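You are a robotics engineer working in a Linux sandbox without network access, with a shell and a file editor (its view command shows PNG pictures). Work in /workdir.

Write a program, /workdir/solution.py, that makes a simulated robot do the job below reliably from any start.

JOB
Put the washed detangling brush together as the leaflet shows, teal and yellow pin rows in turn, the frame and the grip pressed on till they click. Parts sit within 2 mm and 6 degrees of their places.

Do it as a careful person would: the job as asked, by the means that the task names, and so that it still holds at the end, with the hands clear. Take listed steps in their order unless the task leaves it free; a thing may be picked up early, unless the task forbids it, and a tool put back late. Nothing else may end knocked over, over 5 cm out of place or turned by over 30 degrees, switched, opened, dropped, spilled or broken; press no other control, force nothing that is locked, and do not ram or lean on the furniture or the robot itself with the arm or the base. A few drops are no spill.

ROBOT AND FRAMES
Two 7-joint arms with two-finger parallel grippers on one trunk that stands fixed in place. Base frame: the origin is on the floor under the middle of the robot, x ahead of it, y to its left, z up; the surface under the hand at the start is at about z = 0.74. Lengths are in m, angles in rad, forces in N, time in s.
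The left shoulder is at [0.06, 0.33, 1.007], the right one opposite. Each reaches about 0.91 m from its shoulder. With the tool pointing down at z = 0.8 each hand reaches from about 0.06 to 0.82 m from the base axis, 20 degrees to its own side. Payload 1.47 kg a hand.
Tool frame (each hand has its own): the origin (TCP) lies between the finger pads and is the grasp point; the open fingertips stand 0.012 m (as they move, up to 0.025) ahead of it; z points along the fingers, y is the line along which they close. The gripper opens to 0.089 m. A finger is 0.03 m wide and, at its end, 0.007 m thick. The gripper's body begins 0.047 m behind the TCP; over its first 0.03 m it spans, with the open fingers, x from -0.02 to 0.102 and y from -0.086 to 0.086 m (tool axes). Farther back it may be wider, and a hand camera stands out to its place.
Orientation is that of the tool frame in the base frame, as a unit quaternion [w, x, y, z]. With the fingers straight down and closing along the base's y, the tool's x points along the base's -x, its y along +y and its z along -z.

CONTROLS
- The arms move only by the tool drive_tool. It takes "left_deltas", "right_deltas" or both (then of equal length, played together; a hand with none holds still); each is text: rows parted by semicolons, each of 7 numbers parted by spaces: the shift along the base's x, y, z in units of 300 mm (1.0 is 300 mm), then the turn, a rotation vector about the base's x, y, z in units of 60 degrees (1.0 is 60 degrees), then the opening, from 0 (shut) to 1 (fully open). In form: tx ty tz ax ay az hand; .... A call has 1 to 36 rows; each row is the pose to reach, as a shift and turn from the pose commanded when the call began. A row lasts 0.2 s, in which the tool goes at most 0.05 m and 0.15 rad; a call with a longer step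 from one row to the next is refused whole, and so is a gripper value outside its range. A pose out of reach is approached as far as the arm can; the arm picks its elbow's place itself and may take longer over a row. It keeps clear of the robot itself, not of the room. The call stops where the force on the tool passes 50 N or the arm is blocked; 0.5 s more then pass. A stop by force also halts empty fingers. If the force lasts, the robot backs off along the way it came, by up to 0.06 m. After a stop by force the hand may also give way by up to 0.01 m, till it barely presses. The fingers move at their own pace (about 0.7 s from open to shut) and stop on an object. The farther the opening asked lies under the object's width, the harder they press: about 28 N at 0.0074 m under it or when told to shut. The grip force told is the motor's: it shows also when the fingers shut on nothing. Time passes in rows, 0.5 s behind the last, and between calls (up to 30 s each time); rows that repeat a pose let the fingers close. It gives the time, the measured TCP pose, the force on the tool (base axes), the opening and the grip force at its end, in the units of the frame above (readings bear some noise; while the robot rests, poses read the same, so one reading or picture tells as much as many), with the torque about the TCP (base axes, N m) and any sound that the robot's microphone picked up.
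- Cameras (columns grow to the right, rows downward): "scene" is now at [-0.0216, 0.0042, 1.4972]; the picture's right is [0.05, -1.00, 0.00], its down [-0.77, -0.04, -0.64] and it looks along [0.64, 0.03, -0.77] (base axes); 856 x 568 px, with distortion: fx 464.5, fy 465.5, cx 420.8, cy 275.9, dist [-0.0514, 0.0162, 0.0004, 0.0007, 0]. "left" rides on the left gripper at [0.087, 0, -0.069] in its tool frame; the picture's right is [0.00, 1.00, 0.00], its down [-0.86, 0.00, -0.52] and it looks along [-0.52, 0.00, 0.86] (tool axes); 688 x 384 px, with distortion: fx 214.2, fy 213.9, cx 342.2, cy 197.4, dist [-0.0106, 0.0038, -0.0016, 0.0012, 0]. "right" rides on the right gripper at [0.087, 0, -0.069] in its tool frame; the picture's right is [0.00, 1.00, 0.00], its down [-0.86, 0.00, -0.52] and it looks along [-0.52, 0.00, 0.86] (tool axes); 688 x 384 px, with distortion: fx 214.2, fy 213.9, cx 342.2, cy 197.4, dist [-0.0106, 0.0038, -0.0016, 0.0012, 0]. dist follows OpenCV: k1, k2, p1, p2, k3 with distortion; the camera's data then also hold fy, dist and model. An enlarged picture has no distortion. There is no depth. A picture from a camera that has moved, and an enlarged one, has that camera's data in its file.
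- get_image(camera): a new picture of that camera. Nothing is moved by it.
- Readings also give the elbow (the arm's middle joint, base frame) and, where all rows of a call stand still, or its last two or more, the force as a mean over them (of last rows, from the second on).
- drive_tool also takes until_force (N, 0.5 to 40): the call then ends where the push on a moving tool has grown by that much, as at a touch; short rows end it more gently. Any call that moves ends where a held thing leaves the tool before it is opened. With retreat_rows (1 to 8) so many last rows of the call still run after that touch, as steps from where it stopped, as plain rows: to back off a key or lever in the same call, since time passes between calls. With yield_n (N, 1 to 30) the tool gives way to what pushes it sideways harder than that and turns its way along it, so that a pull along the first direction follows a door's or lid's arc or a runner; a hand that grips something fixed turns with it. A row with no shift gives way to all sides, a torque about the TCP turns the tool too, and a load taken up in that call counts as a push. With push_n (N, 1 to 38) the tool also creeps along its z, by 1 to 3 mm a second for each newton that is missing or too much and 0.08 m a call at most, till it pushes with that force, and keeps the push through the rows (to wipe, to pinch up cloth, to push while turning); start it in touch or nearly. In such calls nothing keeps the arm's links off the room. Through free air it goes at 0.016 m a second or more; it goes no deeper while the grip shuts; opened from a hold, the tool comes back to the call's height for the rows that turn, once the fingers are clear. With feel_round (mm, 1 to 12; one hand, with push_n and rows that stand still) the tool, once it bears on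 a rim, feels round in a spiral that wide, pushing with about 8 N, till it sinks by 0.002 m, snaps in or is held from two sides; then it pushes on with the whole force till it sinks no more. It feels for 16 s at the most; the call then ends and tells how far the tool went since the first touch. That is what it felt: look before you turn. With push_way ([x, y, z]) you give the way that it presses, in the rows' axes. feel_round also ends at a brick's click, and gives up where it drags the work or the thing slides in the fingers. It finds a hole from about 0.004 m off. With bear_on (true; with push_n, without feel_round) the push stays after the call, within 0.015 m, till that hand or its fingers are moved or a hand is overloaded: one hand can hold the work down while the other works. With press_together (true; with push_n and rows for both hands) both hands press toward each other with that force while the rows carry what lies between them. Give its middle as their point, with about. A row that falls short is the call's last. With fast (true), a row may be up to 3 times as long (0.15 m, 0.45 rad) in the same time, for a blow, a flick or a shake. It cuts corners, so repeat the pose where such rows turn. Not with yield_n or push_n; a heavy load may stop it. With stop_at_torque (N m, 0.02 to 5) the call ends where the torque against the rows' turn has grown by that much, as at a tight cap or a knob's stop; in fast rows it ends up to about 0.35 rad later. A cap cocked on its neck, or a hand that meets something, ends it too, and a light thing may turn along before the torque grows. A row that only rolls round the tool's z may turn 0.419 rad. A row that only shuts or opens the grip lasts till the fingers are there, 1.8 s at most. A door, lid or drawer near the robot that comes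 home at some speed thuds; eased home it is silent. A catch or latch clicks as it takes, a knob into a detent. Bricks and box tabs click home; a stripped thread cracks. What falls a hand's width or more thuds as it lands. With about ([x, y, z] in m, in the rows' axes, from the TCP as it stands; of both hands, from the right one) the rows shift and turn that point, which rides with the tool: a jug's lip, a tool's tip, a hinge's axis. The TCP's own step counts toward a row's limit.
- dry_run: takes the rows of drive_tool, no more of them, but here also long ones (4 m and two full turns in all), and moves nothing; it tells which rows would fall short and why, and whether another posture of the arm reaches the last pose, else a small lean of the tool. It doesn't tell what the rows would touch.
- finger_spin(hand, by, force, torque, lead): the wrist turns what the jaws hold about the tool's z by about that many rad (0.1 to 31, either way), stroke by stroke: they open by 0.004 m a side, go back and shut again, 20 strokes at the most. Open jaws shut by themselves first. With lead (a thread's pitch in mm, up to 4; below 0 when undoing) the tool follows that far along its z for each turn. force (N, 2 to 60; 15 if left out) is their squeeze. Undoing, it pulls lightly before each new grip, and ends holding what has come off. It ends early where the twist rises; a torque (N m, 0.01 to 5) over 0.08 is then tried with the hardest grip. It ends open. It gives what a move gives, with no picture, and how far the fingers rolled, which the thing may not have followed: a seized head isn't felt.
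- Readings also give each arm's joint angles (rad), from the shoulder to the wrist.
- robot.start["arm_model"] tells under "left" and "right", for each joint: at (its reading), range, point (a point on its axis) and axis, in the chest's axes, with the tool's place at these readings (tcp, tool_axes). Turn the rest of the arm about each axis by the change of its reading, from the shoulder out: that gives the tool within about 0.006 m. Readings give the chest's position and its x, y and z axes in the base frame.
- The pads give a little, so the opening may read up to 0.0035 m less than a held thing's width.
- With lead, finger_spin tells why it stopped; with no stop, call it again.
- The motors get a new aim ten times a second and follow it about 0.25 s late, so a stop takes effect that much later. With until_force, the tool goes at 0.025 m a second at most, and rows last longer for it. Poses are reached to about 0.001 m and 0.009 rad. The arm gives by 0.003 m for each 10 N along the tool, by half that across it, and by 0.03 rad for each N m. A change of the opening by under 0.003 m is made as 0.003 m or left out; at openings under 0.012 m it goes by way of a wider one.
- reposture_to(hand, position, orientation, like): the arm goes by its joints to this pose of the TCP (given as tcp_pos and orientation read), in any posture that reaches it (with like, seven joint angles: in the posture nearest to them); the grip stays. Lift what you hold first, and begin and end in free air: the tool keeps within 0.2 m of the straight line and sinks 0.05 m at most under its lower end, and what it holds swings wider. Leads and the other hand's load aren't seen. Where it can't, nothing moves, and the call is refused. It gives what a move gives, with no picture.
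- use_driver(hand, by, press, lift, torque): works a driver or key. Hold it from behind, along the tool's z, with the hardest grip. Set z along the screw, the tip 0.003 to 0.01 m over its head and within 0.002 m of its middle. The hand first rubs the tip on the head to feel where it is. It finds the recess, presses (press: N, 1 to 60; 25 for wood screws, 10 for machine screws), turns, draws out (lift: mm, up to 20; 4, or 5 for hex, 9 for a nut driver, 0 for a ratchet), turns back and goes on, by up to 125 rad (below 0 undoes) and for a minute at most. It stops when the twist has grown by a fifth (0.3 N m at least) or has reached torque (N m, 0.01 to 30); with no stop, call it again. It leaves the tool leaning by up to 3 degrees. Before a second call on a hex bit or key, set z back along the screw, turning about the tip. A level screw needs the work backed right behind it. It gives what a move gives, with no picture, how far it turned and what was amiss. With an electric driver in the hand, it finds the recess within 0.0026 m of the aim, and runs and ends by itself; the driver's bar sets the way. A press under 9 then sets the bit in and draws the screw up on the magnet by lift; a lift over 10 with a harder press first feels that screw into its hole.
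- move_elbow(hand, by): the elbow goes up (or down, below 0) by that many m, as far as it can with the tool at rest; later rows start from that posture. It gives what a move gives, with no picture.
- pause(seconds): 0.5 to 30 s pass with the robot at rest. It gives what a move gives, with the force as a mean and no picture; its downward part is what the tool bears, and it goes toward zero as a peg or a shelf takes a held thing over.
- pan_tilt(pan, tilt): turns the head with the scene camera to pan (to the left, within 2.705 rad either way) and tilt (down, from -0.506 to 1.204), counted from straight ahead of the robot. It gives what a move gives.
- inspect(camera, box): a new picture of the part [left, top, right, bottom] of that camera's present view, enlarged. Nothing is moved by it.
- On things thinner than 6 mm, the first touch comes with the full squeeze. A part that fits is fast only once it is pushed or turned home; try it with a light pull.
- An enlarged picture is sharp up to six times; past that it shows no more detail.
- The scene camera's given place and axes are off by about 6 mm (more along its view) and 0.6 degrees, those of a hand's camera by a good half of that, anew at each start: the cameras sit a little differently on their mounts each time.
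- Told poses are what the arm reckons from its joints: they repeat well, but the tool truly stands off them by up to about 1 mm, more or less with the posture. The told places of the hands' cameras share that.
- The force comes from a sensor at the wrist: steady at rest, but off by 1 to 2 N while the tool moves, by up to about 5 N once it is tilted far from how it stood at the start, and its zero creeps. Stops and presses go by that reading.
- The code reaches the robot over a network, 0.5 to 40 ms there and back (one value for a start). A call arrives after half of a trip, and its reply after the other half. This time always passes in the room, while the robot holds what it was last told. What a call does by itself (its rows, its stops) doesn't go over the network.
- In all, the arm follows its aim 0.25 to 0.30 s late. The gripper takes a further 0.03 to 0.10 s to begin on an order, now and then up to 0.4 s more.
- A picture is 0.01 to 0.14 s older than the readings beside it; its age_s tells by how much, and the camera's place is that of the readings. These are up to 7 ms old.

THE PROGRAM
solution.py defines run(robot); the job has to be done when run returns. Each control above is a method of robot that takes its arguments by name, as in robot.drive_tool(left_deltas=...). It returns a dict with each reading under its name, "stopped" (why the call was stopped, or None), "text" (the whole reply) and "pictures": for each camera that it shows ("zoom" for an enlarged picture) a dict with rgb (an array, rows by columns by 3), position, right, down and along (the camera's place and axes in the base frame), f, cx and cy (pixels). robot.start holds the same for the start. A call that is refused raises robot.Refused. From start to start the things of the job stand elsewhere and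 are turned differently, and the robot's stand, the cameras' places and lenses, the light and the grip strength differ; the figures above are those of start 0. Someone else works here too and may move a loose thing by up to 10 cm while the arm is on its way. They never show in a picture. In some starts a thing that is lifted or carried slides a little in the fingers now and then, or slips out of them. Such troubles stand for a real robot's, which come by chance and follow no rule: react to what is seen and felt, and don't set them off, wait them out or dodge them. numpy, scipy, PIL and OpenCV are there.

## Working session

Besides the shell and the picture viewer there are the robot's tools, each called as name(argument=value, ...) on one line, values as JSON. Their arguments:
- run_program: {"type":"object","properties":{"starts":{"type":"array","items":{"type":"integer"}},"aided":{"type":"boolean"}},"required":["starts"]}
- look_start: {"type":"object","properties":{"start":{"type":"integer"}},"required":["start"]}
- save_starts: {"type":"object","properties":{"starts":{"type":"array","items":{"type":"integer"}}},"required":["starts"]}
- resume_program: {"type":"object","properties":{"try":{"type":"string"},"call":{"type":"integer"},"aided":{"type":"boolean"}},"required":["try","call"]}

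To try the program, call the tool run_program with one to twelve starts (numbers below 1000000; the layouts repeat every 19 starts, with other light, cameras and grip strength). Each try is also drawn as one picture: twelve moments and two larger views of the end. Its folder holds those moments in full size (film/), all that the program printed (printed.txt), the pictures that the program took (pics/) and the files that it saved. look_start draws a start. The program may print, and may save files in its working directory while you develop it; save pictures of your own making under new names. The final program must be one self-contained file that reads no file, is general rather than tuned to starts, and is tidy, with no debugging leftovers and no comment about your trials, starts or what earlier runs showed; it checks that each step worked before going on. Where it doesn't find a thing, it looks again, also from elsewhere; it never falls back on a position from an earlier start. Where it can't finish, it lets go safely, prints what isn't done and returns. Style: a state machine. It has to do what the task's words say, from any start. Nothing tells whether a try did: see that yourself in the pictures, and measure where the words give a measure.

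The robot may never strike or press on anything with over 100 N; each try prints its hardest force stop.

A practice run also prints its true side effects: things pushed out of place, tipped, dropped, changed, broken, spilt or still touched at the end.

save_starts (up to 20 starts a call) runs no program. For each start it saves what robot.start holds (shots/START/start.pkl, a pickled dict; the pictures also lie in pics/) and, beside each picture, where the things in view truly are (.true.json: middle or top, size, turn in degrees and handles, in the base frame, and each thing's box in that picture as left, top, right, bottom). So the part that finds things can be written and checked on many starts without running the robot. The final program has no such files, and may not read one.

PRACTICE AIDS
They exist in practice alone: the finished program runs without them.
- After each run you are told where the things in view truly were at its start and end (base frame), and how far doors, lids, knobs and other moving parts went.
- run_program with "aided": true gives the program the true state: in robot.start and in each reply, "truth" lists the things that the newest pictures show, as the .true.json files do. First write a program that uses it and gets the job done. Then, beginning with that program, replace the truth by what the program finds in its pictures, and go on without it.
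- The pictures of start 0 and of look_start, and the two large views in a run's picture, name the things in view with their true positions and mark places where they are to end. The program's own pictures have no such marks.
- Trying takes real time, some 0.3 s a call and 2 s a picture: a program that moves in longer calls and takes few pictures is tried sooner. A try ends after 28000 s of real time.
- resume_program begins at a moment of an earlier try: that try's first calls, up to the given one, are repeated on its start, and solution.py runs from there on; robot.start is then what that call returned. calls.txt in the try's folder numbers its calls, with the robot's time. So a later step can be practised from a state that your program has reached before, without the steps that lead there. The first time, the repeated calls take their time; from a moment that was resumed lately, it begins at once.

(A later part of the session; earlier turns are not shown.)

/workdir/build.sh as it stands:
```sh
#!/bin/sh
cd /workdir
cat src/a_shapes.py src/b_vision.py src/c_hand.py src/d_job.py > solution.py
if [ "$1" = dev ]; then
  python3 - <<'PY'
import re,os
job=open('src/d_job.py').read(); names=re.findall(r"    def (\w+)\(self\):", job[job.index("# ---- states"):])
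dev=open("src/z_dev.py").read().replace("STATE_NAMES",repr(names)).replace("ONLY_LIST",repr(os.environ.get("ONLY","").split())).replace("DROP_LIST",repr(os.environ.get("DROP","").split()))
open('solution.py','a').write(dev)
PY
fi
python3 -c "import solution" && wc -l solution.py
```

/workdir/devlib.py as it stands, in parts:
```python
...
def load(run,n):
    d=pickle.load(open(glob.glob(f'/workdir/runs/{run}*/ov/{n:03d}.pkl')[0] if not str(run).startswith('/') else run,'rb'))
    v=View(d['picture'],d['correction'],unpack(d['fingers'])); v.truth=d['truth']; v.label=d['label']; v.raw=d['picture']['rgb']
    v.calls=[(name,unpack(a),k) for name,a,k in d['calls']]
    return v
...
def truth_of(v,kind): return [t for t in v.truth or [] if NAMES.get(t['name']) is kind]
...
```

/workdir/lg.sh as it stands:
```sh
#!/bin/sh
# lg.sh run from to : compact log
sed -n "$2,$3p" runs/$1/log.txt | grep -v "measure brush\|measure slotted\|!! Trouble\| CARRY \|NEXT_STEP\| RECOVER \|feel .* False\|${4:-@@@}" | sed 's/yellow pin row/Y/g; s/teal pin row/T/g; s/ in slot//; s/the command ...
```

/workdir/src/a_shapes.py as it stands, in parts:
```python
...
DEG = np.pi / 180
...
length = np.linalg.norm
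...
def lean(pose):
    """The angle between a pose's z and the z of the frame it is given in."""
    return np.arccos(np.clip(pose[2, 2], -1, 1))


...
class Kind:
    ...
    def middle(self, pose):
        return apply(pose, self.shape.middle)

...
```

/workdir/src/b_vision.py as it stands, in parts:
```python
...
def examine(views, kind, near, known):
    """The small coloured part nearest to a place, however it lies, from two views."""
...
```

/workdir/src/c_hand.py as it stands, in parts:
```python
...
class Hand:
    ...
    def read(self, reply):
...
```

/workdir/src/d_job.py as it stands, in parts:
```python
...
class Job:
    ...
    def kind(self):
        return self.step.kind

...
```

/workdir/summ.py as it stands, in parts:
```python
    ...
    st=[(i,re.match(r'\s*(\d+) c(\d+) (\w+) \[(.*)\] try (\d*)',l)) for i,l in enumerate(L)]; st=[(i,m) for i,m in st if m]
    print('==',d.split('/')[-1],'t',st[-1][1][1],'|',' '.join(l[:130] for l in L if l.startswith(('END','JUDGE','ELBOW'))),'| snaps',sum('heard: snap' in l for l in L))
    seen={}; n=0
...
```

```bash
cd /workdir && cat > t12.py <<'E'
from devlib import *
import re
for run in sys.argv[1:]:
    run,_,sel=run.partition(':')
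    L=open('runs/%s/log.txt'%run).read()
    ns=[int(m) for m in re.findall(r'v(\d+) examine',L)] if not sel else list(map(int,sel.split(',')))
    for n in ns:
        v=load(run+'/..'+'/'+run,n) if 0 else load('/workdir/runs/%s/ov/%03d.pkl'%(run,n),n); u=load('/workdir/runs/%s/ov/%03d.pkl'%(run,n-1),n-1)
        name,a,k=[c for c in v.calls if c[0]=='examine'][0]
        t0=time.process_time(); r=examine([u,v],*a); dt=time.process_time()-t0
        T=truth_of(v,a[0]); T=sorted(T,key=lambda t:length((t['centre']-a[1])[:2]))
        near='' if not T else 'near %.0f tilt %s'%(length((T[0]['centre']-a[1])[:2])*1e3,T[0]['tilt'])
        if r:
            s=r[0]; d=s.kind.middle(s.pose)-[t['centre'] for t in truth_of(v,s.kind)]; i=length(d,axis=1).argmin()
            print(run[-2:],n,s.kind.name[:4],'l%.0f s%.2f c%.2f'%(lean(s.pose)/DEG,s.support,s.cover),'err',(d[i]*1e3).round(1),'tilt',truth_of(v,s.kind)[i]['tilt'],'%.0fs'%dt)
        else: print(run[-2:],n,a[0].name[:4],'none',near,'%.0fs'%dt)
E
(python3 t12.py 021_start13 > /tmp/a.txt 2>&1 &  python3 t12.py 021_start18 > /tmp/b.txt 2>&1; wait); cat /tmp/a.txt /tmp/b.txt
```

```text
13 33 teal l0 s0.72 c0.98 err [0.1 1.  0.4] tilt 0 10s
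13 44 teal l54 s0.68 c1.00 err [-0.7  0.7 -0.2] tilt 56 10s
13 48 teal l91 s0.57 c1.00 err [-0.2  0.6 -0.5] tilt 91 11s
13 60 teal l90 s0.63 c1.00 err [-0.3  0.9 -0.3] tilt 91 11s
13 72 teal l15 s0.63 c1.00 err [-0.7  1.   0.4] tilt 14 13s
13 84 yell l1 s0.61 c0.91 err [0.2 1.3 0. ] tilt 0 12s
13 88 yell l105 s0.60 c1.00 err [-1.   0.3  0.7] tilt 105 12s
13 92 yell l105 s0.60 c1.00 err [-0.8  0.4  1.1] tilt 105 12s
13 101 yell l105 s0.70 c0.99 err [-0.   0.6  1.3] tilt 105 12s
13 103 yell l32 s0.46 c0.67 err [-5.9  0.5  5.8] tilt 0 7s
13 106 yell l0 s0.62 c0.91 err [-0.4  0.9 -0.1] tilt 0 12s
13 120 yell l105 s0.60 c0.99 err [-0.8  0.2  1.1] tilt 105 13s
13 124 yell l105 s0.55 c0.99 err [-0.7  0.1  1.3] tilt 105 13s
13 126 yell l0 s0.68 c1.00 err [-0.3  0.8 -0.2] tilt 0 11s
13 134 yell l105 s0.56 c0.99 err [-0.6  0.6  1.1] tilt 105 13s
13 136 yell l1 s0.66 c1.00 err [-0.6  0.4 -0.4] tilt 0 10s
13 144 yell l105 s0.54 c0.99 err [-0.2  0.3  1. ] tilt 105 13s
13 154 yell l164 s0.63 c0.98 err [-0.1  0.4 -0.3] tilt 164 11s
13 158 yell l131 s0.65 c0.99 err [-0.   0.7 -0.1] tilt 129 13s
18 33 teal l180 s0.76 c0.98 err [-0.3  1.1 -1.8] tilt 180 10s
18 35 teal l1 s0.53 c0.88 err [-0.4  0.7 -0.7] tilt 0 11s
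18 49 teal l180 s0.75 c0.98 err [-0.4  1.1 -1.5] tilt 180 10s
18 51 teal l1 s0.79 c1.00 err [-0.1  0.5 -0.8] tilt 0 11s
18 62 teal l90 s0.64 c1.00 err [ 0.2 -0.1  0.1] tilt 91 12s
18 67 teal l89 s0.69 c1.00 err [ 0.4  0.3 -0.1] tilt 91 10s
18 78 teal l0 s0.64 c0.90 err [-0.   0.4 -0. ] tilt 0 11s
18 82 teal l79 s0.63 c1.00 err [-0.2  1.1  0.9] tilt 79 13s
18 91 teal l79 s0.68 c1.00 err [-0.1  0.8  0.6] tilt 79 13s
18 100 teal l79 s0.65 c1.00 err [0.5 1.  0.7] tilt 79 14s
18 111 teal l78 s0.66 c1.00 err [0.3 0.8 0.5] tilt 78 14s
18 124 teal l100 s0.62 c0.95 err [-0.4  1.   0.4] tilt 100 13s
18 128 teal l100 s0.61 c0.95 err [-0.5  0.8 -0.2] tilt 100 13s
18 132 teal l100 s0.64 c0.96 err [-0.4  0.8  0.1] tilt 100 13s
18 136 teal l100 s0.65 c0.96 err [-0.3  0.8  0. ] tilt 100 13s
18 140 teal l100 s0.64 c0.96 err [-0.2  1.   0.3] tilt 100 13s
18 144 teal l100 s0.63 c0.96 err [-0.4  0.9 -0.1] tilt 100 13s
18 148 teal l100 s0.61 c0.96 err [-0.3  0.8  0.2] tilt 100 13s
18 152 teal l100 s0.64 c0.96 err [-0.3  0.8  0.3] tilt 100 13s
18 161 teal l17 s0.69 c1.00 err [-0.6  1.  -0.2] tilt 17 12s
18 173 yell l89 s0.75 c1.00 err [-0.4  0.7  0.8] tilt 90 13s
18 177 yell l85 s0.64 c1.00 err [0.3 0.4 0.1] tilt 90 12s
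18 181 yell l86 s0.69 c1.00 err [0.3 0.3 0. ] tilt 90 12s
18 185 yell l86 s0.68 c1.00 err [0.3 0.4 0. ] tilt 90 11s
18 189 yell l87 s0.70 c1.00 err [0.4 0.5 0.3] tilt 90 11s
18 193 yell l86 s0.69 c1.00 err [0.4 0.5 0.2] tilt 90 11s
18 197 yell l86 s0.68 c1.00 err [-0.   0.1 -0.4] tilt 90 10s
18 201 yell l87 s0.70 c1.00 err [0.4 0.1 0.4] tilt 90 10s
18 205 yell l87 s0.71 c1.00 err [ 0.1  0.1 -0.1] tilt 90 10s
18 209 yell l88 s0.69 c1.00 err [-0.1  0.1 -0.4] tilt 90 10s
18 213 yell l86 s0.68 c1.00 err [ 0.2  0.3 -0.2] tilt 90 10s
18 217 yell l86 s0.67 c1.00 err [0.1 0.3 0.1] tilt 90 11s
18 221 yell l87 s0.71 c1.00 err [0.1 0.3 0. ] tilt 90 11s
18 225 yell l85 s0.65 c1.00 err [0.2 0.2 0.1] tilt 90 10s
18 229 yell l87 s0.70 c1.00 err [0.2 0.4 0.2] tilt 90 12s
18 233 yell l87 s0.72 c1.00 err [0.3 0.4 0.6] tilt 90 12s
18 237 yell l87 s0.72 c1.00 err [ 0.3  0.2 -0.1] tilt 90 12s
18 241 yell l86 s0.67 c1.00 err [0.2 0.4 0.3] tilt 90 12s
```

```bash
cd /workdir && ONLY="back pad frame grip" ./build.sh dev
```

```text
1804 solution.py
```

run_program(starts=[3,10,13,18], aided=true)

```text
start 3: the program ran to its end; ended at 383 s after 252 calls; force stops 1, the hardest at 50 N; side effects: none; picture: runs/023_start3/film.png
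truly, at the start (base frame, m): brush back middle [0.646, 0.066, 0.748], turned -62.0 degrees; slotted pad middle [0.512, 0.388, 0.753], turned 45.0 degrees; long pin row middle [0.57, -0.119, 0.763], turned -88.0 degrees; short pin row middle [0.669, -0.116, 0.76], turned -88.0 degrees; long pin row middle [0.571, -0.174, 0.763], turned -88.0 degrees; short pin row middle [0.671, -0.171, 0.76], turned -88.0 degrees; long pin row middle [0.573, -0.229, 0.763], turned -88.0 degrees; short pin row middle [0.673, -0.226, 0.76], turned -88.0 degrees; long pin row middle [0.575, -0.284, 0.763], turned -88.0 degrees; grey frame middle [0.652, 0.315, 0.759], turned -88.0 degrees; handle grip middle [0.727, 0.347, 0.755], turned -33.0 degrees; parts board middle [0.641, 0.345, 0.747], turned -88.0 degrees; parts board middle [0.662, -0.206, 0.747], turned -88.0 degrees
truly, at the end (base frame, m): brush back middle [0.387, 0.054, 0.747], turned 89.0 degrees; slotted pad middle [0.386, 0.0, 0.753], turned -91.0 degrees; long pin row middle [0.57, -0.119, 0.763], turned -88.0 degrees; short pin row middle [0.669, -0.116, 0.76], turned -88.0 degrees; long pin row middle [0.571, -0.174, 0.763], turned -88.0 degrees; short pin row middle [0.671, -0.171, 0.76], turned -88.0 degrees; long pin row middle [0.573, -0.229, 0.763], turned -88.0 degrees; short pin row middle [0.673, -0.226, 0.76], turned -88.0 degrees; long pin row middle [0.575, -0.284, 0.763], turned -88.0 degrees; grey frame middle [0.386, 0.0, 0.76], turned -91.0 degrees; handle grip middle [0.388, 0.113, 0.756], turned 89.0 degrees; parts board middle [0.642, 0.344, 0.747], turned -89.0 degrees; parts board middle [0.662, -0.206, 0.747], turned -88.0 degrees

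start 10: the program ran to its end; ended at 340 s after 214 calls; force stops 0; side effects: none; picture: runs/023_start10/film.png
truly, at the start (base frame, m): brush back middle [0.693, 0.233, 0.748], turned 107.0 degrees; slotted pad middle [0.506, 0.578, 0.753], turned -41.0 degrees; long pin row middle [0.544, 0.042, 0.763], turned -100.0 degrees; short pin row middle [0.643, 0.024, 0.76], turned -100.0 degrees; long pin row middle [0.535, -0.012, 0.763], turned -100.0 degrees; short pin row middle [0.633, -0.03, 0.76], turned -100.0 degrees; long pin row middle [0.525, -0.066, 0.763], turned -100.0 degrees; short pin row middle [0.623, -0.084, 0.76], turned -100.0 degrees; long pin row middle [0.515, -0.12, 0.763], turned -100.0 degrees; grey frame middle [0.649, 0.529, 0.759], turned -102.0 degrees; handle grip middle [0.748, 0.546, 0.755], turned 55.0 degrees; parts board middle [0.617, -0.062, 0.747], turned -100.0 degrees; parts board middle [0.646, 0.56, 0.747], turned -102.0 degrees
truly, at the end (base frame, m): brush back middle [0.387, 0.058, 0.747], turned 89.0 degrees; slotted pad middle [0.386, 0.004, 0.753], turned -91.0 degrees; long pin row middle [0.544, 0.042, 0.763], turned -100.0 degrees; short pin row middle [0.643, 0.024, 0.76], turned -100.0 degrees; long pin row middle [0.535, -0.012, 0.763], turned -100.0 degrees; short pin row middle [0.633, -0.03, 0.76], turned -100.0 degrees; long pin row middle [0.525, -0.066, 0.763], turned -100.0 degrees; short pin row middle [0.623, -0.084, 0.76], turned -100.0 degrees; long pin row middle [0.515, -0.12, 0.763], turned -100.0 degrees; grey frame middle [0.386, 0.004, 0.76], turned 89.0 degrees; handle grip middle [0.388, 0.117, 0.756], turned 89.0 degrees; parts board middle [0.645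, 0.559, 0.747], turned -102.0 degrees

start 13: the program ran to its end; ended at 363 s after 244 calls; force stops 0; side effects: none; picture: runs/023_start13/film.png
truly, at the start (base frame, m): brush back middle [0.562, 0.255, 0.748], turned 9.0 degrees; slotted pad middle [0.481, 0.442, 0.753], turned -63.0 degrees; long pin row middle [0.497, 0.016, 0.763], turned -92.0 degrees; short pin row middle [0.597, 0.013, 0.76], turned -92.0 degrees; long pin row middle [0.495, -0.039, 0.763], turned -92.0 degrees; short pin row middle [0.595, -0.042, 0.76], turned -92.0 degrees; long pin row middle [0.494, -0.094, 0.763], turned -92.0 degrees; short pin row middle [0.594, -0.097, 0.76], turned -92.0 degrees; long pin row middle [0.492, -0.149, 0.763], turned -92.0 degrees; grey frame middle [0.61, 0.496, 0.759], turned -94.0 degrees; handle grip middle [0.689, 0.458, 0.755], turned -162.0 degrees; parts board middle [0.584, -0.077, 0.747], turned -92.0 degrees
truly, at the end (base frame, m): brush back middle [0.365, 0.053, 0.747], turned 89.0 degrees; slotted pad middle [0.365, 0.0, 0.753], turned -90.0 degrees; long pin row middle [0.497, 0.016, 0.763], turned -92.0 degrees; short pin row middle [0.597, 0.013, 0.76], turned -92.0 degrees; long pin row middle [0.495, -0.039, 0.763], turned -92.0 degrees; short pin row middle [0.595, -0.042, 0.76], turned -92.0 degrees; long pin row middle [0.494, -0.094, 0.763], turned -92.0 degrees; short pin row middle [0.594, -0.097, 0.76], turned -92.0 degrees; long pin row middle [0.492, -0.149, 0.763], turned -92.0 degrees; grey frame middle [0.365, 0.0, 0.76], turned 90.0 degrees; handle grip middle [0.366, 0.113, 0.756], turned 89.0 degrees; parts board middle [0.61, 0.528, 0.747], turned -93.0 degrees

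start 18: the program ran to its end; ended at 341 s after 214 calls; force stops 0; side effects: none; picture: runs/023_start18/film.png
truly, at the start (base frame, m): brush back middle [0.628, 0.206, 0.748], turned 179.0 degrees; slotted pad middle [0.474, 0.419, 0.752], turned -18.0 degrees; long pin row middle [0.571, 0.014, 0.763], turned -92.0 degrees; short pin row middle [0.671, 0.011, 0.76], turned -92.0 degrees; long pin row middle [0.569, -0.041, 0.763], turned -92.0 degrees; short pin row middle [0.669, -0.044, 0.76], turned -92.0 degrees; long pin row middle [0.568, -0.096, 0.763], turned -92.0 degrees; short pin row middle [0.668, -0.099, 0.76], turned -92.0 degrees; long pin row middle [0.566, -0.151, 0.763], turned -92.0 degrees; grey frame middle [0.628, 0.529, 0.759], turned -75.0 degrees; handle grip middle [0.71, 0.649, 0.755], turned -177.0 degrees; parts board middle [0.658, -0.079, 0.747], turned -92.0 degrees
truly, at the end (base frame, m): brush back middle [0.39, 0.053, 0.747], turned 90.0 degrees; slotted pad middle [0.39, -0.001, 0.753], turned -90.0 degrees; long pin row middle [0.571, 0.014, 0.763], turned -92.0 degrees; short pin row middle [0.671, 0.011, 0.76], turned -92.0 degrees; long pin row middle [0.569, -0.041, 0.763], turned -92.0 degrees; short pin row middle [0.669, -0.044, 0.76], turned -92.0 degrees; long pin row middle [0.568, -0.096, 0.763], turned -92.0 degrees; short pin row middle [0.668, -0.099, 0.76], turned -92.0 degrees; long pin row middle [0.566, -0.151, 0.763], turned -92.0 degrees; grey frame middle [0.39, -0.001, 0.76], turned 90.0 degrees; handle grip middle [0.39, 0.112, 0.756], turned 90.0 degrees; parts board middle [0.611, 0.555, 0.747], turned -75.0 degrees
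```

```bash
cd /workdir; python3 summ.py 023 8 | cut -c1-60,200-400; grep -h "ELBOW" runs/023*/log.txt
```

```text
== 023_start3 t 378 | JUDGE ['teal pin row in slot 1 off [18 ') | snaps 2
   L12 c25 CALIBRATE [brush bac] -> FIND 1 
== 023_start10 t 335 | JUDGE ['teal pin row in slot 1 off [1pres') | snaps 2
   L92 c153 LAY_DOWN [grip pres] -> FIND 1 
== 023_start13 t 358 | JUDGE ['teal pin row in slot 1 off [1k ') | snaps 2
   L12 c24 CALIBRATE [brush bac] -> FIND 1 
   L95 c163 WITHDRAW [frame pre] -> ALIGN 1 
== 023_start18 t 335 | JUDGE ['teal pin row in slot 1 off [1he ') | snaps 2
   L92 c151 LAY_DOWN [grip pres] -> FIND 1 
ELBOW (-0.431, 136, 'check frame pres')
ELBOW (-0.432, 6, 'find brush back ')
ELBOW (-0.431, 66, 'find pad in the ')
ELBOW (-0.474, 4, 'find brush back ')
```

```bash
cd /workdir && sed -n 1,34p runs/023_start3/log.txt | cut -c1-150; echo; sed -n 9,24p runs/023_start13/log.txt | cut -c1-150; echo; sed -n 80,112p runs/023_start13/log.txt | cut -c1-150
```

```text
    0 c2 FIND [brush back laid out] try 0 left gap 88.8
      v3 detect brush back [642.1  63.3 744.4] y-62.2 l1.1 s0.68 c1.00 err [-3.9 -2.7 -3.6] tilt 0
   16 c11 PICK [brush back laid out] try 0 left gap 88.8
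      grasp left upright w60 room 9.0 pitch 0 held [-27.7   0.   25.8] awk 0.0 way 0 hold 10.0
      v4 detect brush back [641.8  64.7 744.6] y-62.1 l0.2 s0.72 c1.00 err [-4.2 -1.3 -3.4] tilt 0
      grasp left upright w60 room 9.0 pitch 0 held [-27.7   0.   25.8] awk 0.0 way 0 hold 10.0
      v5 measure brush back [641.8  64.6 744.9] y-62.1 l0.1 s0.75 c1.00 err [-4.2 -1.4 -3.1] tilt 0
      feel left 6N -> False short [ 0.4 -0.2 -0.5] gap 78.0
   28 c19 CARRY [brush back laid out] try 0 left gap 60.1
   28 c19 LAY_DOWN [brush back laid out] try 0 left gap 60.1
      feel left 4N -> True short [ 0.4 -0.5  8.2] gap 60.1
   41 c25 CALIBRATE [brush back laid out] try 0 left gap 80.3
      v6 detect brush back [380.2  53.6 744.6] y89.9 l0.2 s0.75 c1.00 err [-2.8  2.6 -3.4] tilt 0
      v7 measure brush back [379.8  53.8 744.8] y89.8 l0.2 s0.80 c0.99 err [-3.2  2.8 -3.2] tilt 0
      v8 measure brush back [378.9  49.6 744.8] y89.8 l0.2 s0.79 c0.98 err [-4.1 -1.4 -3.2] tilt 0
      v9 measure brush back [378.2  49.8 744.5] y89.8 l0.3 s0.80 c0.97 err [-4.8 -1.2 -3.5] tilt 0
      v10 measure brush back [382.1  47.7 743.7] y90.0 l0.6 s0.84 c1.00 err [-0.9 -3.3 -4.3] tilt 0
      v11 measure brush back [382.8  48.2 744.5] y90.0 l0.4 s0.83 c1.00 err [-0.2 -2.8 -3.5] tilt 0
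      calib left [-3.1  1.7 -2.9] [0.39, 0.05, -0.03] (array([381.2,  -2.8, 740. ]), np.float64(89.95)) res 0.30
      v12 detect brush back [381.7  53.5 747.4] y89.3 l0.5 s0.80 c1.00 err [-1.3  2.5 -0.6] tilt 0
      v13 measure brush back [389.   53.5 749.2] y87.6 l0.4 s0.10 c0.19 err [-46.   60.5   1.2] tilt 0 BAD
      calib right [0. 0. 0.] [0.0, 0.0, 0.0] None res 0.30
   79 c52 FIND [brush back laid out] try 1 right gap 88.8
      v15 detect brush back [433.9  -7.3 747.4] y89.9 l1.5 s0.70 c1.00 err [-1.1 -0.3 -0.6] tilt 0
   87 c57 PICK [brush back laid out] try 1 left gap 88.4
      grasp left upright w60 room 9.0 pitch 0 held [27.7  0.  25.8] awk 0.0 way 0 hold 10.0
      v16 detect brush back [433.8  -7.6 747.3] y89.8 l0.4 s0.75 c1.00 err [-1.2 -0.6 -0.7] tilt 0
      grasp left upright w60 room 9.0 pitch 0 held [27.7  0.  25.8] awk 0.0 way 0 hold 10.0
      v17 measure brush back [433.8  -7.2 747.1] y89.8 l0.2 s0.78 c1.00 err [-1.2 -0.2 -0.9] tilt 0
      feel left 6N -> False short [0.1 0.3 0.3] gap 77.6
  100 c65 CARRY [brush back laid out] try 1 left gap 60.1
  100 c65 LAY_DOWN [brush back laid out] try 1 left gap 60.1
      feel left 4N -> True short [ 0.1 -0.5  8.4] gap 60.1
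  110 c71 CALIBRATE [brush back laid out] try 1 left gap 80.3

   26 c18 CARRY [brush back laid out] try 0 left gap 60.0
   26 c18 LAY_DOWN [brush back laid out] try 0 left gap 60.0
      feel left 4N -> True short [ 0.3 -0.4  8.1] gap 60.0
   38 c24 CALIBRATE [brush back laid out] try 0 left gap 79.5
      v6 detect brush back [355.9  62.7 751.6] y90.2 l0.2 s0.84 c1.00 err [-2.1  4.7  3.6] tilt 0
      v7 measure brush back [355.3  62.5 752.2] y90.1 l0.1 s0.90 c1.00 err [-2.7  4.5  4.2] tilt 0
      v8 measure brush back [354.7  56.7 751.8] y90.2 l0.1 s0.83 c0.97 err [-3.3 -1.3  3.8] tilt 0
      v9 measure brush back [354.7  56.5 752. ] y90.1 l0.3 s0.84 c1.00 err [-3.3 -1.5  4. ] tilt 0
      v10 measure brush back [359.8  55.9 751.3] y90.4 l0.6 s0.85 c1.00 err [ 1.8 -2.1  3.3] tilt 0
      v11 measure brush back [360.3  56.2 751.7] y90.3 l0.3 s0.84 c1.00 err [ 2.3 -1.8  3.7] tilt 0
      calib left [-4.2 -2.   3.7] [0.24, 0.07, -0.15] (array([358.1,   5.5, 740. ]), np.float64(90.39)) res 0.41
      v12 detect brush back [356.6  56.3 747.3] y90.2 l0.3 s0.66 c1.00 err [-1.4 -1.7 -0.7] tilt 0
      v13 measure brush back [363.7  58.1 745.8] y90.0 l0.4 s0.12 c0.32 err [49.7 40.1 -2.2] tilt 0 BAD
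      calib right [0. 0. 0.] [0.0, 0.0, 0.0] None res 0.41
   75 c51 FIND [brush back laid out] try 1 right gap 88.7
      v15 detect brush back [290.2  -3.3 746.9] y90.5 l0.6 s0.68 c1.00 err [-0.8  0.7 -1.1] tilt 0

      grasp left upright w60 room 9.0 pitch 0 held [ 0.   0.  22.8] awk 0.0 way 0 hold 7.0
      v42 measure frame [609.6 496.7 759.9] y86.0 l0.4 s0.91 c1.00 err [-0.4  0.7  0.9] tilt 0
      feel left 6N -> False short [0.  0.  0.3] gap 77.5
  227 c153 CARRY [frame pressed on] try 0 left gap 60.0
  227 c153 ALIGN [frame pressed on] try 0 left gap 60.0
      feel left 7N -> False short [-0.2  0.3  0.1] gap 60.0
      v43 measure frame [357.3   1.3 797.1] y-90.2 l0.3 s0.90 c1.00 err [0.3 1.3 0.1] tilt 0
      v43 measure frame [357.4   1.4 797.1] y-90.3 l0.3 s0.91 c1.00 err [0.4 1.4 0.1] tilt 0
      v43 measure brush back [359.2  53.6 747.6] y89.7 l0.5 s0.74 c0.97 err [ 0.2  1.6 -0.4] tilt 0
      feel left 7N -> False short [-0.2  0.   0.1] gap 60.0
      v44 measure frame [358.6  -0.1 769.2] y-90.4 l0.8 s0.87 c1.00 err [-0.4  0.9  0.2] tilt 0
      v44 measure frame [358.6  -0.  769.2] y-90.4 l0.8 s0.88 c1.00 err [-0.4  1.   0.2] tilt 0
      v44 measure brush back [358.9  54.4 746.1] y89.7 l0.2 s0.84 c0.96 err [-0.1  2.4 -1.9] tilt 0
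  238 c161 INSERT [frame pressed on] try 0 left gap 60.0
      feel left 8N -> True short [ 0.8 -0.2  5.1] gap 60.0
  242 c163 WITHDRAW [frame pressed on] try 0 left gap 60.0
  244 c165 ALIGN [frame pressed on] try 1 left gap 60.0
      feel left 7N -> False short [ 0.1 -0.1  0.1] gap 60.0
      v45 measure frame [358.9   0.6 796. ] y-90.3 l0.2 s0.94 c1.00 err [-0.1  1.6  0. ] tilt 0
      v45 measure frame [358.9   0.6 796. ] y-90.3 l0.2 s0.94 c1.00 err [-0.1  1.6  0. ] tilt 0
      v45 measure brush back [359.3  53.3 747.6] y89.5 l0.4 s0.67 c0.95 err [ 0.3  0.3 -0.4] tilt 0
      feel left 7N -> False short [0.5 0.2 0.3] gap 60.0
      v46 measure frame [359.   -0.1 769.2] y-90.4 l0.4 s0.89 c1.00 err [0.  1.9 0.2] tilt 0
      v46 measure frame [359.   -0.1 769.2] y-90.4 l0.4 s0.89 c1.00 err [0.  1.9 0.2] tilt 0
      v46 measure brush back [359.   54.3 746.5] y89.4 l0.1 s0.82 c0.97 err [ 0.   1.3 -1.5] tilt 0
  249 c170 INSERT [frame pressed on] try 1 left gap 60.0
      feel left 8N -> True short [ 0.4 -0.4  4.4] gap 60.0
  255 c174 CHECK [frame pressed on] try 1 left gap 72.0
      v47 measure brush back [359.   53.7 746.9] y89.4 l0.1 s0.61 c0.78 err [-1.   1.7 -1.1] tilt 0
      v47 measure frame [358.9  -0.1 761. ] y89.7 l0.8 s0.86 c1.00 err [-0.1  0.9  0. ] tilt 0
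  258 c178 PRESS [frame pressed on] try 1 left gap 88.7
      >> heard: snap
  271 c185 CHECK [frame pressed on] try 1 left gap 45.5
```

```bash
cd /workdir && grep -n "PRESS\|heard\|hardest\|stopped" runs/023_start3/log.txt | cut -c1-200; grep -A12 "HAND_OVER" runs/023_start18/log.txt | cut -c1-140
```

```text
73:  210 c141 PRESS [pad in the back] try 0 left gap 88.8
98:  261 c176 PRESS [frame pressed on] try 0 left gap 88.8
102:  277 c187 PRESS [frame pressed on] try 0 left gap 88.8
103:      >> heard: snap | stopped in row 27 (left hand): the force on the tool passed its limit at 50 N (the readings are from after the stop); the commanded pose is now the measured one
107:  296 c197 PRESS [frame pressed on] try 0 left gap 88.8
136:  362 c239 PRESS [grip pressed in] try 0 right gap 88.8
137:      >> heard: snap
141:  378 c249 PRESS [grip pressed in] try 0 right gap 88.8
  280 c177 HAND_OVER [grip pressed in] try 1 left gap 69.4
      v44 measure handle grip [396.9 281.1 829.8] y0.4 l49.8 s0.75 c1.00 err [-1.1  2.1 -0.2] tilt 45
      feel right 5N -> False short [-0.2  0.1 -0.5] gap 25.8
  300 c188 CARRY [grip pressed in] try 1 right gap 13.6
  300 c188 ALIGN [grip pressed in] try 1 right gap 13.6
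      feel right 7N -> False short [0.2 0.2 0.2] gap 13.6
      v45 measure handle grip [385.6 107.8 793.4] y90.3 l0.2 s0.60 c0.87 err [-0.4 -1.2 -1.6] tilt 4
      v45 measure handle grip [385.5 109.1 795.3] y90.0 l2.4 s0.70 c0.85 err [-0.5  0.1  0.3] tilt 4
      v45 measure brush back [385.9  46.9 747.7] y90.2 l0.1 s0.81 c0.98 err [-0.1  0.9 -0.3] tilt 0
      feel right 7N -> False short [0.2 0.5 0.4] gap 13.6
      v46 measure handle grip [385.7 107.2 768.8] y90.2 l0.3 s0.62 c0.90 err [-0.3 -0.8 -1.2] tilt 4
      v46 measure handle grip [385.7 108.5 770.6] y90.1 l2.0 s0.73 c0.88 err [-0.3  0.5  0.6] tilt 4
      v46 measure brush back [386.2  46.9 747.4] y90.4 l0.2 s0.73 c0.98 err [ 0.2  0.9 -0.6] tilt 0
```

```bash
cd /workdir && DROP="pad frame grip" ONLY="back pad frame grip" ./build.sh dev
```

```text
1804 solution.py
```

run_program(starts=[20,21,23,24,26,27], aided=true)

```text
start 20: the program ran to its end; ended at 997 s after 530 calls; force stops 0; side effects: none; picture: runs/024_start20/film.png
truly, at the start (base frame, m): brush back middle [0.595, 0.172, 0.748], turned 164.0 degrees; slotted pad middle [0.402, 0.268, 0.75], turned -95.0 degrees; long pin row middle [0.494, -0.114, 0.763], turned -93.0 degrees; short pin row middle [0.594, -0.12, 0.76], turned -93.0 degrees; long pin row middle [0.491, -0.169, 0.763], turned -93.0 degrees; short pin row middle [0.591, -0.175, 0.76], turned -93.0 degrees; long pin row middle [0.488, -0.224, 0.763], turned -93.0 degrees; short pin row middle [0.588, -0.23, 0.76], turned -93.0 degrees; long pin row middle [0.485, -0.279, 0.763], turned -93.0 degrees; grey frame middle [0.586, 0.376, 0.759], turned -89.0 degrees; handle grip middle [0.714, 0.379, 0.755], turned 31.0 degrees; parts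 board middle [0.579, -0.209, 0.747], turned -93.0 degrees; parts board middle [0.576, 0.406, 0.747], turned -89.0 degrees
truly, at the end (base frame, m): brush back middle [0.359, 0.053, 0.748], turned 90.0 degrees; slotted pad middle [0.36, -0.001, 0.753], turned 90.0 degrees; long pin row middle [0.494, -0.114, 0.763], turned -93.0 degrees; short pin row middle [0.594, -0.12, 0.76], turned -93.0 degrees; long pin row middle [0.491, -0.169, 0.763], turned -93.0 degrees; short pin row middle [0.591, -0.175, 0.76], turned -93.0 degrees; long pin row middle [0.488, -0.224, 0.763], turned -93.0 degrees; short pin row middle [0.588, -0.23, 0.76], turned -93.0 degrees; long pin row middle [0.485, -0.279, 0.763], turned -93.0 degrees; grey frame middle [0.359, -0.001, 0.76], turned 90.0 degrees; handle grip middle [0.355, -0.027, 0.772], turned -135.0 degrees; parts board middle [0.576, 0.406, 0.747], turned -89.0 degrees; parts board middle [0.579, -0.209, 0.747], turned -93.0 degrees
Not done: grip pressed in

start 21: the program ran to its end; ended at 479 s after 280 calls; force stops 0; side effects: none; picture: runs/024_start21/film.png
truly, at the start (base frame, m): brush back middle [0.558, 0.183, 0.748], turned -159.0 degrees; slotted pad middle [0.453, 0.478, 0.753], turned 178.0 degrees; long pin row middle [0.517, -0.043, 0.763], turned -100.0 degrees; short pin row middle [0.615, -0.06, 0.76], turned -100.0 degrees; long pin row middle [0.507, -0.097, 0.763], turned -100.0 degrees; short pin row middle [0.606, -0.114, 0.76], turned -100.0 degrees; long pin row middle [0.498, -0.151, 0.763], turned -100.0 degrees; short pin row middle [0.597, -0.168, 0.76], turned -100.0 degrees; long pin row middle [0.489, -0.206, 0.763], turned -100.0 degrees; grey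 frame middle [0.593, 0.403, 0.759], turned -92.0 degrees; handle grip middle [0.732, 0.39, 0.755], turned 116.0 degrees; parts board middle [0.59, -0.147, 0.747], turned -100.0 degrees; parts board middle [0.584, 0.434, 0.747], turned -92.0 degrees
truly, at the end (base frame, m): brush back middle [0.385, 0.05, 0.747], turned 90.0 degrees; slotted pad middle [0.385, -0.004, 0.753], turned 89.0 degrees; long pin row middle [0.517, -0.043, 0.763], turned -100.0 degrees; short pin row middle [0.615, -0.06, 0.76], turned -100.0 degrees; long pin row middle [0.507, -0.097, 0.763], turned -100.0 degrees; short pin row middle [0.606, -0.114, 0.76], turned -100.0 degrees; long pin row middle [0.498, -0.151, 0.763], turned -100.0 degrees; short pin row middle [0.597, -0.168, 0.76], turned -100.0 degrees; long pin row middle [0.489, -0.206, 0.763], turned -100.0 degrees; grey frame middle [0.384, -0.004, 0.76], turned 89.0 degrees; handle grip middle [0.385, 0.109, 0.756], turned 90.0 degrees; parts board middle [0.584, 0.434, 0.747], turned -92.0 degrees; parts board middle [0.59, -0.147, 0.747], turned -100.0 degrees

start 23: the program ran to its end; ended at 1072 s after 563 calls; force stops 0; side effects: none; picture: runs/024_start23/film.png
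truly, at the start (base frame, m): brush back middle [0.539, 0.06, 0.748], turned -136.0 degrees; slotted pad middle [0.494, 0.428, 0.753], turned 124.0 degrees; long pin row middle [0.503, -0.123, 0.763], turned -89.0 degrees; short pin row middle [0.603, -0.122, 0.76], turned -89.0 degrees; long pin row middle [0.504, -0.178, 0.763], turned -89.0 degrees; short pin row middle [0.604, -0.177, 0.76], turned -89.0 degrees; long pin row middle [0.504, -0.233, 0.763], turned -89.0 degrees; short pin row middle [0.604, -0.232, 0.76], turned -89.0 degrees; long pin row middle [0.505, -0.288, 0.763], turned -89.0 degrees; grey frame middle [0.575, 0.315, 0.759], turned -106.0 degrees; handle grip middle [0.683, 0.379, 0.755], turned 138.0 degrees; parts board middle [0.594, -0.212, 0.747], turned -89.0 degrees; parts board middle [0.574, 0.347, 0.747], turned -106.0 degrees
truly, at the end (base frame, m): brush back middle [0.384, 0.064, 0.747], turned 85.0 degrees; slotted pad middle [0.38, 0.011, 0.753], turned 85.0 degrees; long pin row middle [0.503, -0.123, 0.763], turned -89.0 degrees; short pin row middle [0.603, -0.122, 0.76], turned -89.0 degrees; long pin row middle [0.504, -0.178, 0.763], turned -89.0 degrees; short pin row middle [0.604, -0.177, 0.76], turned -89.0 degrees; long pin row middle [0.504, -0.233, 0.763], turned -89.0 degrees; short pin row middle [0.604, -0.232, 0.76], turned -89.0 degrees; long pin row middle [0.505, -0.288, 0.763], turned -89.0 degrees; grey frame middle [0.38, 0.011, 0.76], turned 85.0 degrees; handle grip middle [0.39, 0.123, 0.756], turned -95.0 degrees; parts board middle [0.574, 0.347, 0.747], turned -106.0 degrees; parts board middle [0.594, -0.212, 0.747], turned -89.0 degrees

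start 24: the program ran to its end; ended at 536 s after 326 calls; force stops 0; side effects: none; picture: runs/024_start24/film.png
truly, at the start (base frame, m): brush back middle [0.641, 0.156, 0.748], turned -74.0 degrees; slotted pad middle [0.557, 0.509, 0.753], turned -103.0 degrees; long pin row middle [0.573, -0.047, 0.763], turned -88.0 degrees; short pin row middle [0.673, -0.044, 0.76], turned -88.0 degrees; long pin row middle [0.575, -0.102, 0.763], turned -88.0 degrees; short pin row middle [0.675, -0.099, 0.76], turned -88.0 degrees; long pin row middle [0.576, -0.157, 0.763], turned -88.0 degrees; short pin row middle [0.676, -0.154, 0.76], turned -88.0 degrees; long pin row middle [0.578, -0.212, 0.763], turned -88.0 degrees; grey frame middle [0.663, 0.407, 0.759], turned -95.0 degrees; handle grip middle [0.742, 0.437, 0.755], turned -149.0 degrees; parts board middle [0.666, -0.134, 0.747], turned -88.0 degrees
truly, at the end (base frame, m): brush back middle [0.388, 0.057, 0.747], turned 91.0 degrees; slotted pad middle [0.389, 0.003, 0.753], turned 91.0 degrees; long pin row middle [0.573, -0.047, 0.763], turned -88.0 degrees; short pin row middle [0.673, -0.044, 0.76], turned -88.0 degrees; long pin row middle [0.575, -0.102, 0.763], turned -88.0 degrees; short pin row middle [0.675, -0.099, 0.76], turned -88.0 degrees; long pin row middle [0.576, -0.157, 0.763], turned -88.0 degrees; short pin row middle [0.676, -0.154, 0.76], turned -88.0 degrees; long pin row middle [0.578, -0.212, 0.763], turned -88.0 degrees; grey frame middle [0.389, 0.004, 0.76], turned 91.0 degrees; handle grip middle [0.388, 0.117, 0.756], turned 91.0 degrees; parts board middle [0.656, 0.438, 0.747], turned -95.0 degrees

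start 26: the program ran to its end; ended at 493 s after 314 calls; force stops 0; side effects: none; picture: runs/024_start26/film.png
truly, at the start (base frame, m): brush back middle [0.631, 0.075, 0.748], turned 51.0 degrees; slotted pad middle [0.449, 0.297, 0.752], turned 23.0 degrees; long pin row middle [0.512, -0.103, 0.763], turned -94.0 degrees; short pin row middle [0.612, -0.111, 0.76], turned -94.0 degrees; long pin row middle [0.508, -0.158, 0.763], turned -94.0 degrees; short pin row middle [0.607, -0.166, 0.76], turned -94.0 degrees; long pin row middle [0.503, -0.213, 0.763], turned -94.0 degrees; short pin row middle [0.603, -0.22, 0.76], turned -94.0 degrees; long pin row middle [0.499, -0.268, 0.763], turned -94.0 degrees; grey frame middle [0.625, 0.319, 0.759], turned -92.0 degrees; handle grip middle [0.738, 0.35, 0.755], turned 120.0 degrees; parts board middle [0.595, -0.2, 0.747], turned -94.0 degrees; parts board middle [0.616, 0.349, 0.747], turned -92.0 degrees
truly, at the end (base frame, m): brush back middle [0.377, 0.049, 0.747], turned 90.0 degrees; slotted pad middle [0.377, -0.005, 0.753], turned -90.0 degrees; long pin row middle [0.512, -0.103, 0.763], turned -94.0 degrees; short pin row middle [0.612, -0.111, 0.76], turned -94.0 degrees; long pin row middle [0.508, -0.158, 0.763], turned -94.0 degrees; short pin row middle [0.607, -0.166, 0.76], turned -94.0 degrees; long pin row middle [0.503, -0.213, 0.763], turned -94.0 degrees; short pin row middle [0.603, -0.22, 0.76], turned -94.0 degrees; long pin row middle [0.499, -0.268, 0.763], turned -94.0 degrees; grey frame middle [0.377, -0.004, 0.76], turned 90.0 degrees; handle grip middle [0.377, 0.109, 0.756], turned -90.0 degrees; parts board middle [0.616, 0.349, 0.747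], turned -92.0 degrees; parts board middle [0.595, -0.2, 0.747], turned -94.0 degrees

start 27: the program ran to its end; ended at 434 s after 277 calls; force stops 0; side effects: none; picture: runs/024_start27/film.png
truly, at the start (base frame, m): brush back middle [0.565, 0.164, 0.748], turned -138.0 degrees; slotted pad middle [0.477, 0.375, 0.753], turned -164.0 degrees; long pin row middle [0.507, -0.023, 0.763], turned -90.0 degrees; short pin row middle [0.607, -0.024, 0.76], turned -90.0 degrees; long pin row middle [0.507, -0.078, 0.763], turned -90.0 degrees; short pin row middle [0.607, -0.079, 0.76], turned -90.0 degrees; long pin row middle [0.506, -0.133, 0.763], turned -90.0 degrees; short pin row middle [0.606, -0.134, 0.76], turned -90.0 degrees; long pin row middle [0.506, -0.188, 0.763], turned -90.0 degrees; grey frame middle [0.603, 0.462, 0.759], turned -82.0 degrees; handle grip middle [0.652, 0.524, 0.755], turned -96.0 degrees; parts board middle [0.597, -0.114, 0.747], turned -90.0 degrees; parts board middle [0.589, 0.491, 0.747], turned -82.0 degrees
truly, at the end (base frame, m): brush back middle [0.379, 0.054, 0.747], turned 90.0 degrees; slotted pad middle [0.379, 0.0, 0.753], turned 90.0 degrees; long pin row middle [0.507, -0.023, 0.763], turned -90.0 degrees; short pin row middle [0.607, -0.024, 0.76], turned -90.0 degrees; long pin row middle [0.507, -0.078, 0.763], turned -90.0 degrees; short pin row middle [0.607, -0.079, 0.76], turned -90.0 degrees; long pin row middle [0.506, -0.133, 0.763], turned -90.0 degrees; short pin row middle [0.606, -0.134, 0.76], turned -90.0 degrees; long pin row middle [0.506, -0.188, 0.763], turned -90.0 degrees; grey frame middle [0.379, 0.001, 0.76], turned 90.0 degrees; handle grip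 middle [0.38, 0.114, 0.756], turned -90.0 degrees; parts board middle [0.589, 0.491, 0.747], turned -82.0 degrees
```

```bash
cd /workdir; sed -i "s/' '.join(l\[:130\] for l in L if l.startswith(('END','JUDGE','ELBOW')))/' '.join(l[:70] for l in L if l.startswith(('END','JUDGE','ELBOW')) and not (len(sys.argv)>3 and l[0]=='J'))/" summ.py; python3 summ.py 024 16 nojudge | cut -c1-130
```

```text
== 024_start20 t 484 | END todo ['grip pressed in'] ELBOW (-0.493, 4, 'find brush back ') | snaps 1
   L12 c26 CALIBRATE [brush bac] -> FIND 1 
   L58 c127 CARRY [pad in th] -> RECOVER 1 >> DROP u=0.04 at [398.9 267.7 807.6]
   L61 c130 LET_GO [pad in th] -> FIND 2 
   L95 c174 CARRY [frame pre] -> RECOVER 1 >> DROP u=0.40 at [577.7 360.4 849.6]
   L98 c178 LET_GO [frame pre] -> FIND 2 
   L108 c191 ALIGN [frame pre] -> RECOVER 3 >> row 15 (left hand): the held thing left the tool; the commanded pose is now 
   L112 c193 LET_GO [frame pre] -> FIND 4 
   L134 c216 WITHDRAW [frame pre] -> ALIGN 5 
   L169 c270 LAY_DOWN [grip pres] -> FIND 1 
   L177 c300 CARRY [grip pres] -> RECOVER 2 >> DROP u=0.30 at [354.4 -27.8 850.5]
   L180 c304 LET_GO [grip pres] -> FIND 3 
== 024_start21 t 474 | END todo [] ELBOW (-0.432, 67, 'find pad in the ') | snaps 2
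   L36 c80 CARRY [pad in th] -> RECOVER 1 >> DROP u=0.75 at [380.5  -4.4 849.6]
   L39 c84 LET_GO [pad in th] -> FIND 2 
   L54 c104 CARRY [frame pre] -> RECOVER 1 >> DROP u=0.90 at [366.2  -9.9 815.9]
   L57 c110 LET_GO [frame pre] -> FIND 2 
   L65 c134 PICK [frame pre] -> RECOVER 3 >> left hand out of reach, approached as far as the arm can: row 12 (row 12: joint 2, 4 
   L78 c154 PICK [frame pre] -> PICK 4 
   L82 c157 PICK [frame pre] -> FIND 5 
   L128 c229 CARRY [grip pres] -> RECOVER 1 >> DROP u=0.66 at [378.9 108.8 849.8]
   L131 c232 LET_GO [grip pres] -> FIND 2 
== 024_start23 t 1067 | END todo [] ELBOW (-0.52, 4, 'find brush back ') | snaps 2
   L1 c2 FIND [brush bac] -> PICK 0 >> right hand out of reach, approached as far as the arm can: row 1
   L37 c81 CARRY [pad in th] -> RECOVER 1 >> DROP u=0.17 at [484.4 389.9 849.9]
   L40 c85 LET_GO [pad in th] -> FIND 2 
   L74 c128 CARRY [frame pre] -> RECOVER 1 >> DROP u=0.50 at [410.1  49.  849.6]
   L77 c132 LET_GO [frame pre] -> FIND 2 
   L88 c162 PICK [frame pre] -> PICK 3 
   L92 c168 PICK [frame pre] -> FIND 4 
   L99 c183 PICK [frame pre] -> FIND 5 
   L131 c226 WITHDRAW [frame pre] -> ALIGN 7 
   L144 c236 LAY_DOWN [frame pre] -> FIND 8 
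   L166 c264 WITHDRAW [frame pre] -> ALIGN 9 
   L201 c322 LAY_DOWN [grip pres] -> FIND 1 
   L209 c353 CARRY [grip pres] -> RECOVER 2 >> DROP u=0.47 at [371.1 -25.9 850. ]
   L212 c357 LET_GO [grip pres] -> FIND 3 
   L216 c370 PICK [grip pres] -> RECOVER 4 !! Trouble the part offers no hold
   L219 c371 FIND [grip pres] -> PICK 4 >> left hand out of reach, approached as far as the arm can: row 16 (row 16: the arm is st
   ... 1 more
== 024_start24 t 531 | END todo [] ELBOW (-0.446, 3, 'find brush back ') | snaps 2
   L36 c79 CARRY [pad in th] -> RECOVER 1 >> DROP u=0.53 at [474.2 265.6 850.5]
   L39 c83 LET_GO [pad in th] -> FIND 2 
   L73 c126 CARRY [frame pre] -> RECOVER 1 >> DROP u=0.04 at [663.5 405.4 810.2]
   L76 c129 LET_GO [frame pre] -> FIND 2 
   L119 c196 CARRY [grip pres] -> RECOVER 1 >> DROP u=0.95 at [382.6  88.7 818.1]
   L122 c200 LET_GO [grip pres] -> FIND 2 
   L128 c214 NUDGE [grip pres] -> FIND 3 
   L135 c233 NUDGE [grip pres] -> FIND 4 
   L140 c252 PICK [grip pres] -> PICK 5 
   L149 c265 LAY_DOWN [grip pres] -> FIND 6 
== 024_start26 t 487 | END todo [] ELBOW (-0.443, 3, 'find brush back ') | snaps 2
   L36 c81 CARRY [pad in th] -> RECOVER 1 >> DROP u=0.34 at [437.7 259.9 850.1]
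   L39 c85 LET_GO [pad in th] -> FIND 2 
   L73 c130 CARRY [frame pre] -> RECOVER 1 >> DROP u=0.44 at [440.5  82.5 849.9]
   L76 c134 LET_GO [frame pre] -> FIND 2 
   L80 c140 PICK [frame pre] -> PICK 3 
   L84 c143 PICK [frame pre] -> PICK 4 
   L106 c165 WITHDRAW [frame pre] -> ALIGN 5 
   L119 c175 LAY_DOWN [frame pre] -> FIND 6 
   L141 c202 WITHDRAW [frame pre] -> ALIGN 7 
   L175 c257 CARRY [grip pres] -> RECOVER 1 >> DROP u=0.09 at [373.4 262.7 845.3]
   L178 c260 LET_GO [grip pres] -> FIND 2 
== 024_start27 t 429 | END todo [] ELBOW (-0.431, 68, 'find pad in the ') | snaps 2
   L36 c81 CARRY [pad in th] -> RECOVER 1 >> row 5 (left hand): the held thing left the tool; the commanded pose is now t; >> DROP
   L40 c84 LET_GO [pad in th] -> FIND 2 
   L74 c129 CARRY [frame pre] -> RECOVER 1 >> DROP u=0.20 at [545.6 348.9 850.1]
   L77 c133 LET_GO [frame pre] -> FIND 2 
   L124 c215 CARRY [grip pres] -> RECOVER 1 >> DROP u=0.76 at [380.1 104.4 849.9]
   L127 c218 LET_GO [grip pres] -> FIND 2 
```

```bash
cd /workdir && ./lg.sh 024_start20 177 215 | head -30; echo ......; ./lg.sh 024_start23 209 240 | head -34
```

```text
 >> DROP u=0.30 at [354.4 -27.8 850.5]
 481 c304 LET_GO [grip pressed in] try 2 R gap 0.0
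 484 c306 FIND [grip pressed in] try 3 R gap 4.1
 v77 examine handle grip: none
 v79 examine handle grip: none
 v82 examine handle grip: none
 v84 examine handle grip: none
 v87 examine handle grip: none
 v89 examine handle grip: none
 v92 examine handle grip: none
 v94 examine handle grip: none
 v100 examine handle grip: none
 v102 examine handle grip: none
 v106 examine handle grip: none
 v108 examine handle grip: none
 v111 examine handle grip: none
 v113 examine handle grip: none
 >> L hand out of reach, approached as far as the arm can: row 17 (row 17: the arm is stretched; short by 0.002 m a
 v123 examine handle grip: none
 v125 examine handle grip: none
 v128 examine handle grip: none
 v135 examine handle grip: none
JUDGE ['T 1 off [135. -74.3 -4. ] tilt 0', 'T in slot 3 off [135. -100.3 -4. ] tilt 0', 'T in slot 5 off [135. -126
END todo ['grip pressed in']
ELBOW (-0.493, 4, 'find brush back ')
cpu 252
......
 >> DROP u=0.47 at [371.1 -25.9 850. ]
 646 c357 LET_GO [grip pressed in] try 2 R gap 0.0
 648 c359 FIND [grip pressed in] try 3 R gap 3.9
 v102 examine handle grip [396. -45.6 758. ] y78.2 l87.7 s0.46 c0.96 err [2. -2.6 -13. ] tilt 90
 663 c370 PICK [grip pressed in] try 3 L gap 88.4
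 674 c371 FIND [grip pressed in] try 4 L gap 88.4
 v106 examine handle grip: none
 v108 examine handle grip: none
 v111 examine handle grip: none
 v113 examine handle grip: none
 >> L hand out of reach, approached as far as the arm can: row 16 (row 16: the arm is stretched; short by 0.004 m a
 v116 examine handle grip: none
 v118 examine handle grip: none
 v121 examine handle grip: none
 v123 examine handle grip: none
 v126 examine handle grip: none
 v128 examine handle grip: none
 v132 examine handle grip [395.5 -43. 767.7] y80.1 l89.3 s0.50 c0.98 err [1.5 -0. -3.3] tilt 90
 941 c492 PICK [grip pressed in] try 4 L gap 88.4
 grasp L other w16 room 9.0 pitch 0 held [-0. 8. 21.7] awk 0.0 way 0 hold 7.1
 v133 measure handle grip [395.3 -42.6 768. ] y80.7 l89.3 s0.60 c1.00 err [1.3 0.4 -3. ] tilt 90
 962 c500 LAY_DOWN [grip pressed in] try 4 L gap 16.1
 feel L 4N -> True short [-0.1 -0.2 10.4] gap 16.1
 974 c506 FIND [grip pressed in] try 5 L gap 35.9
```

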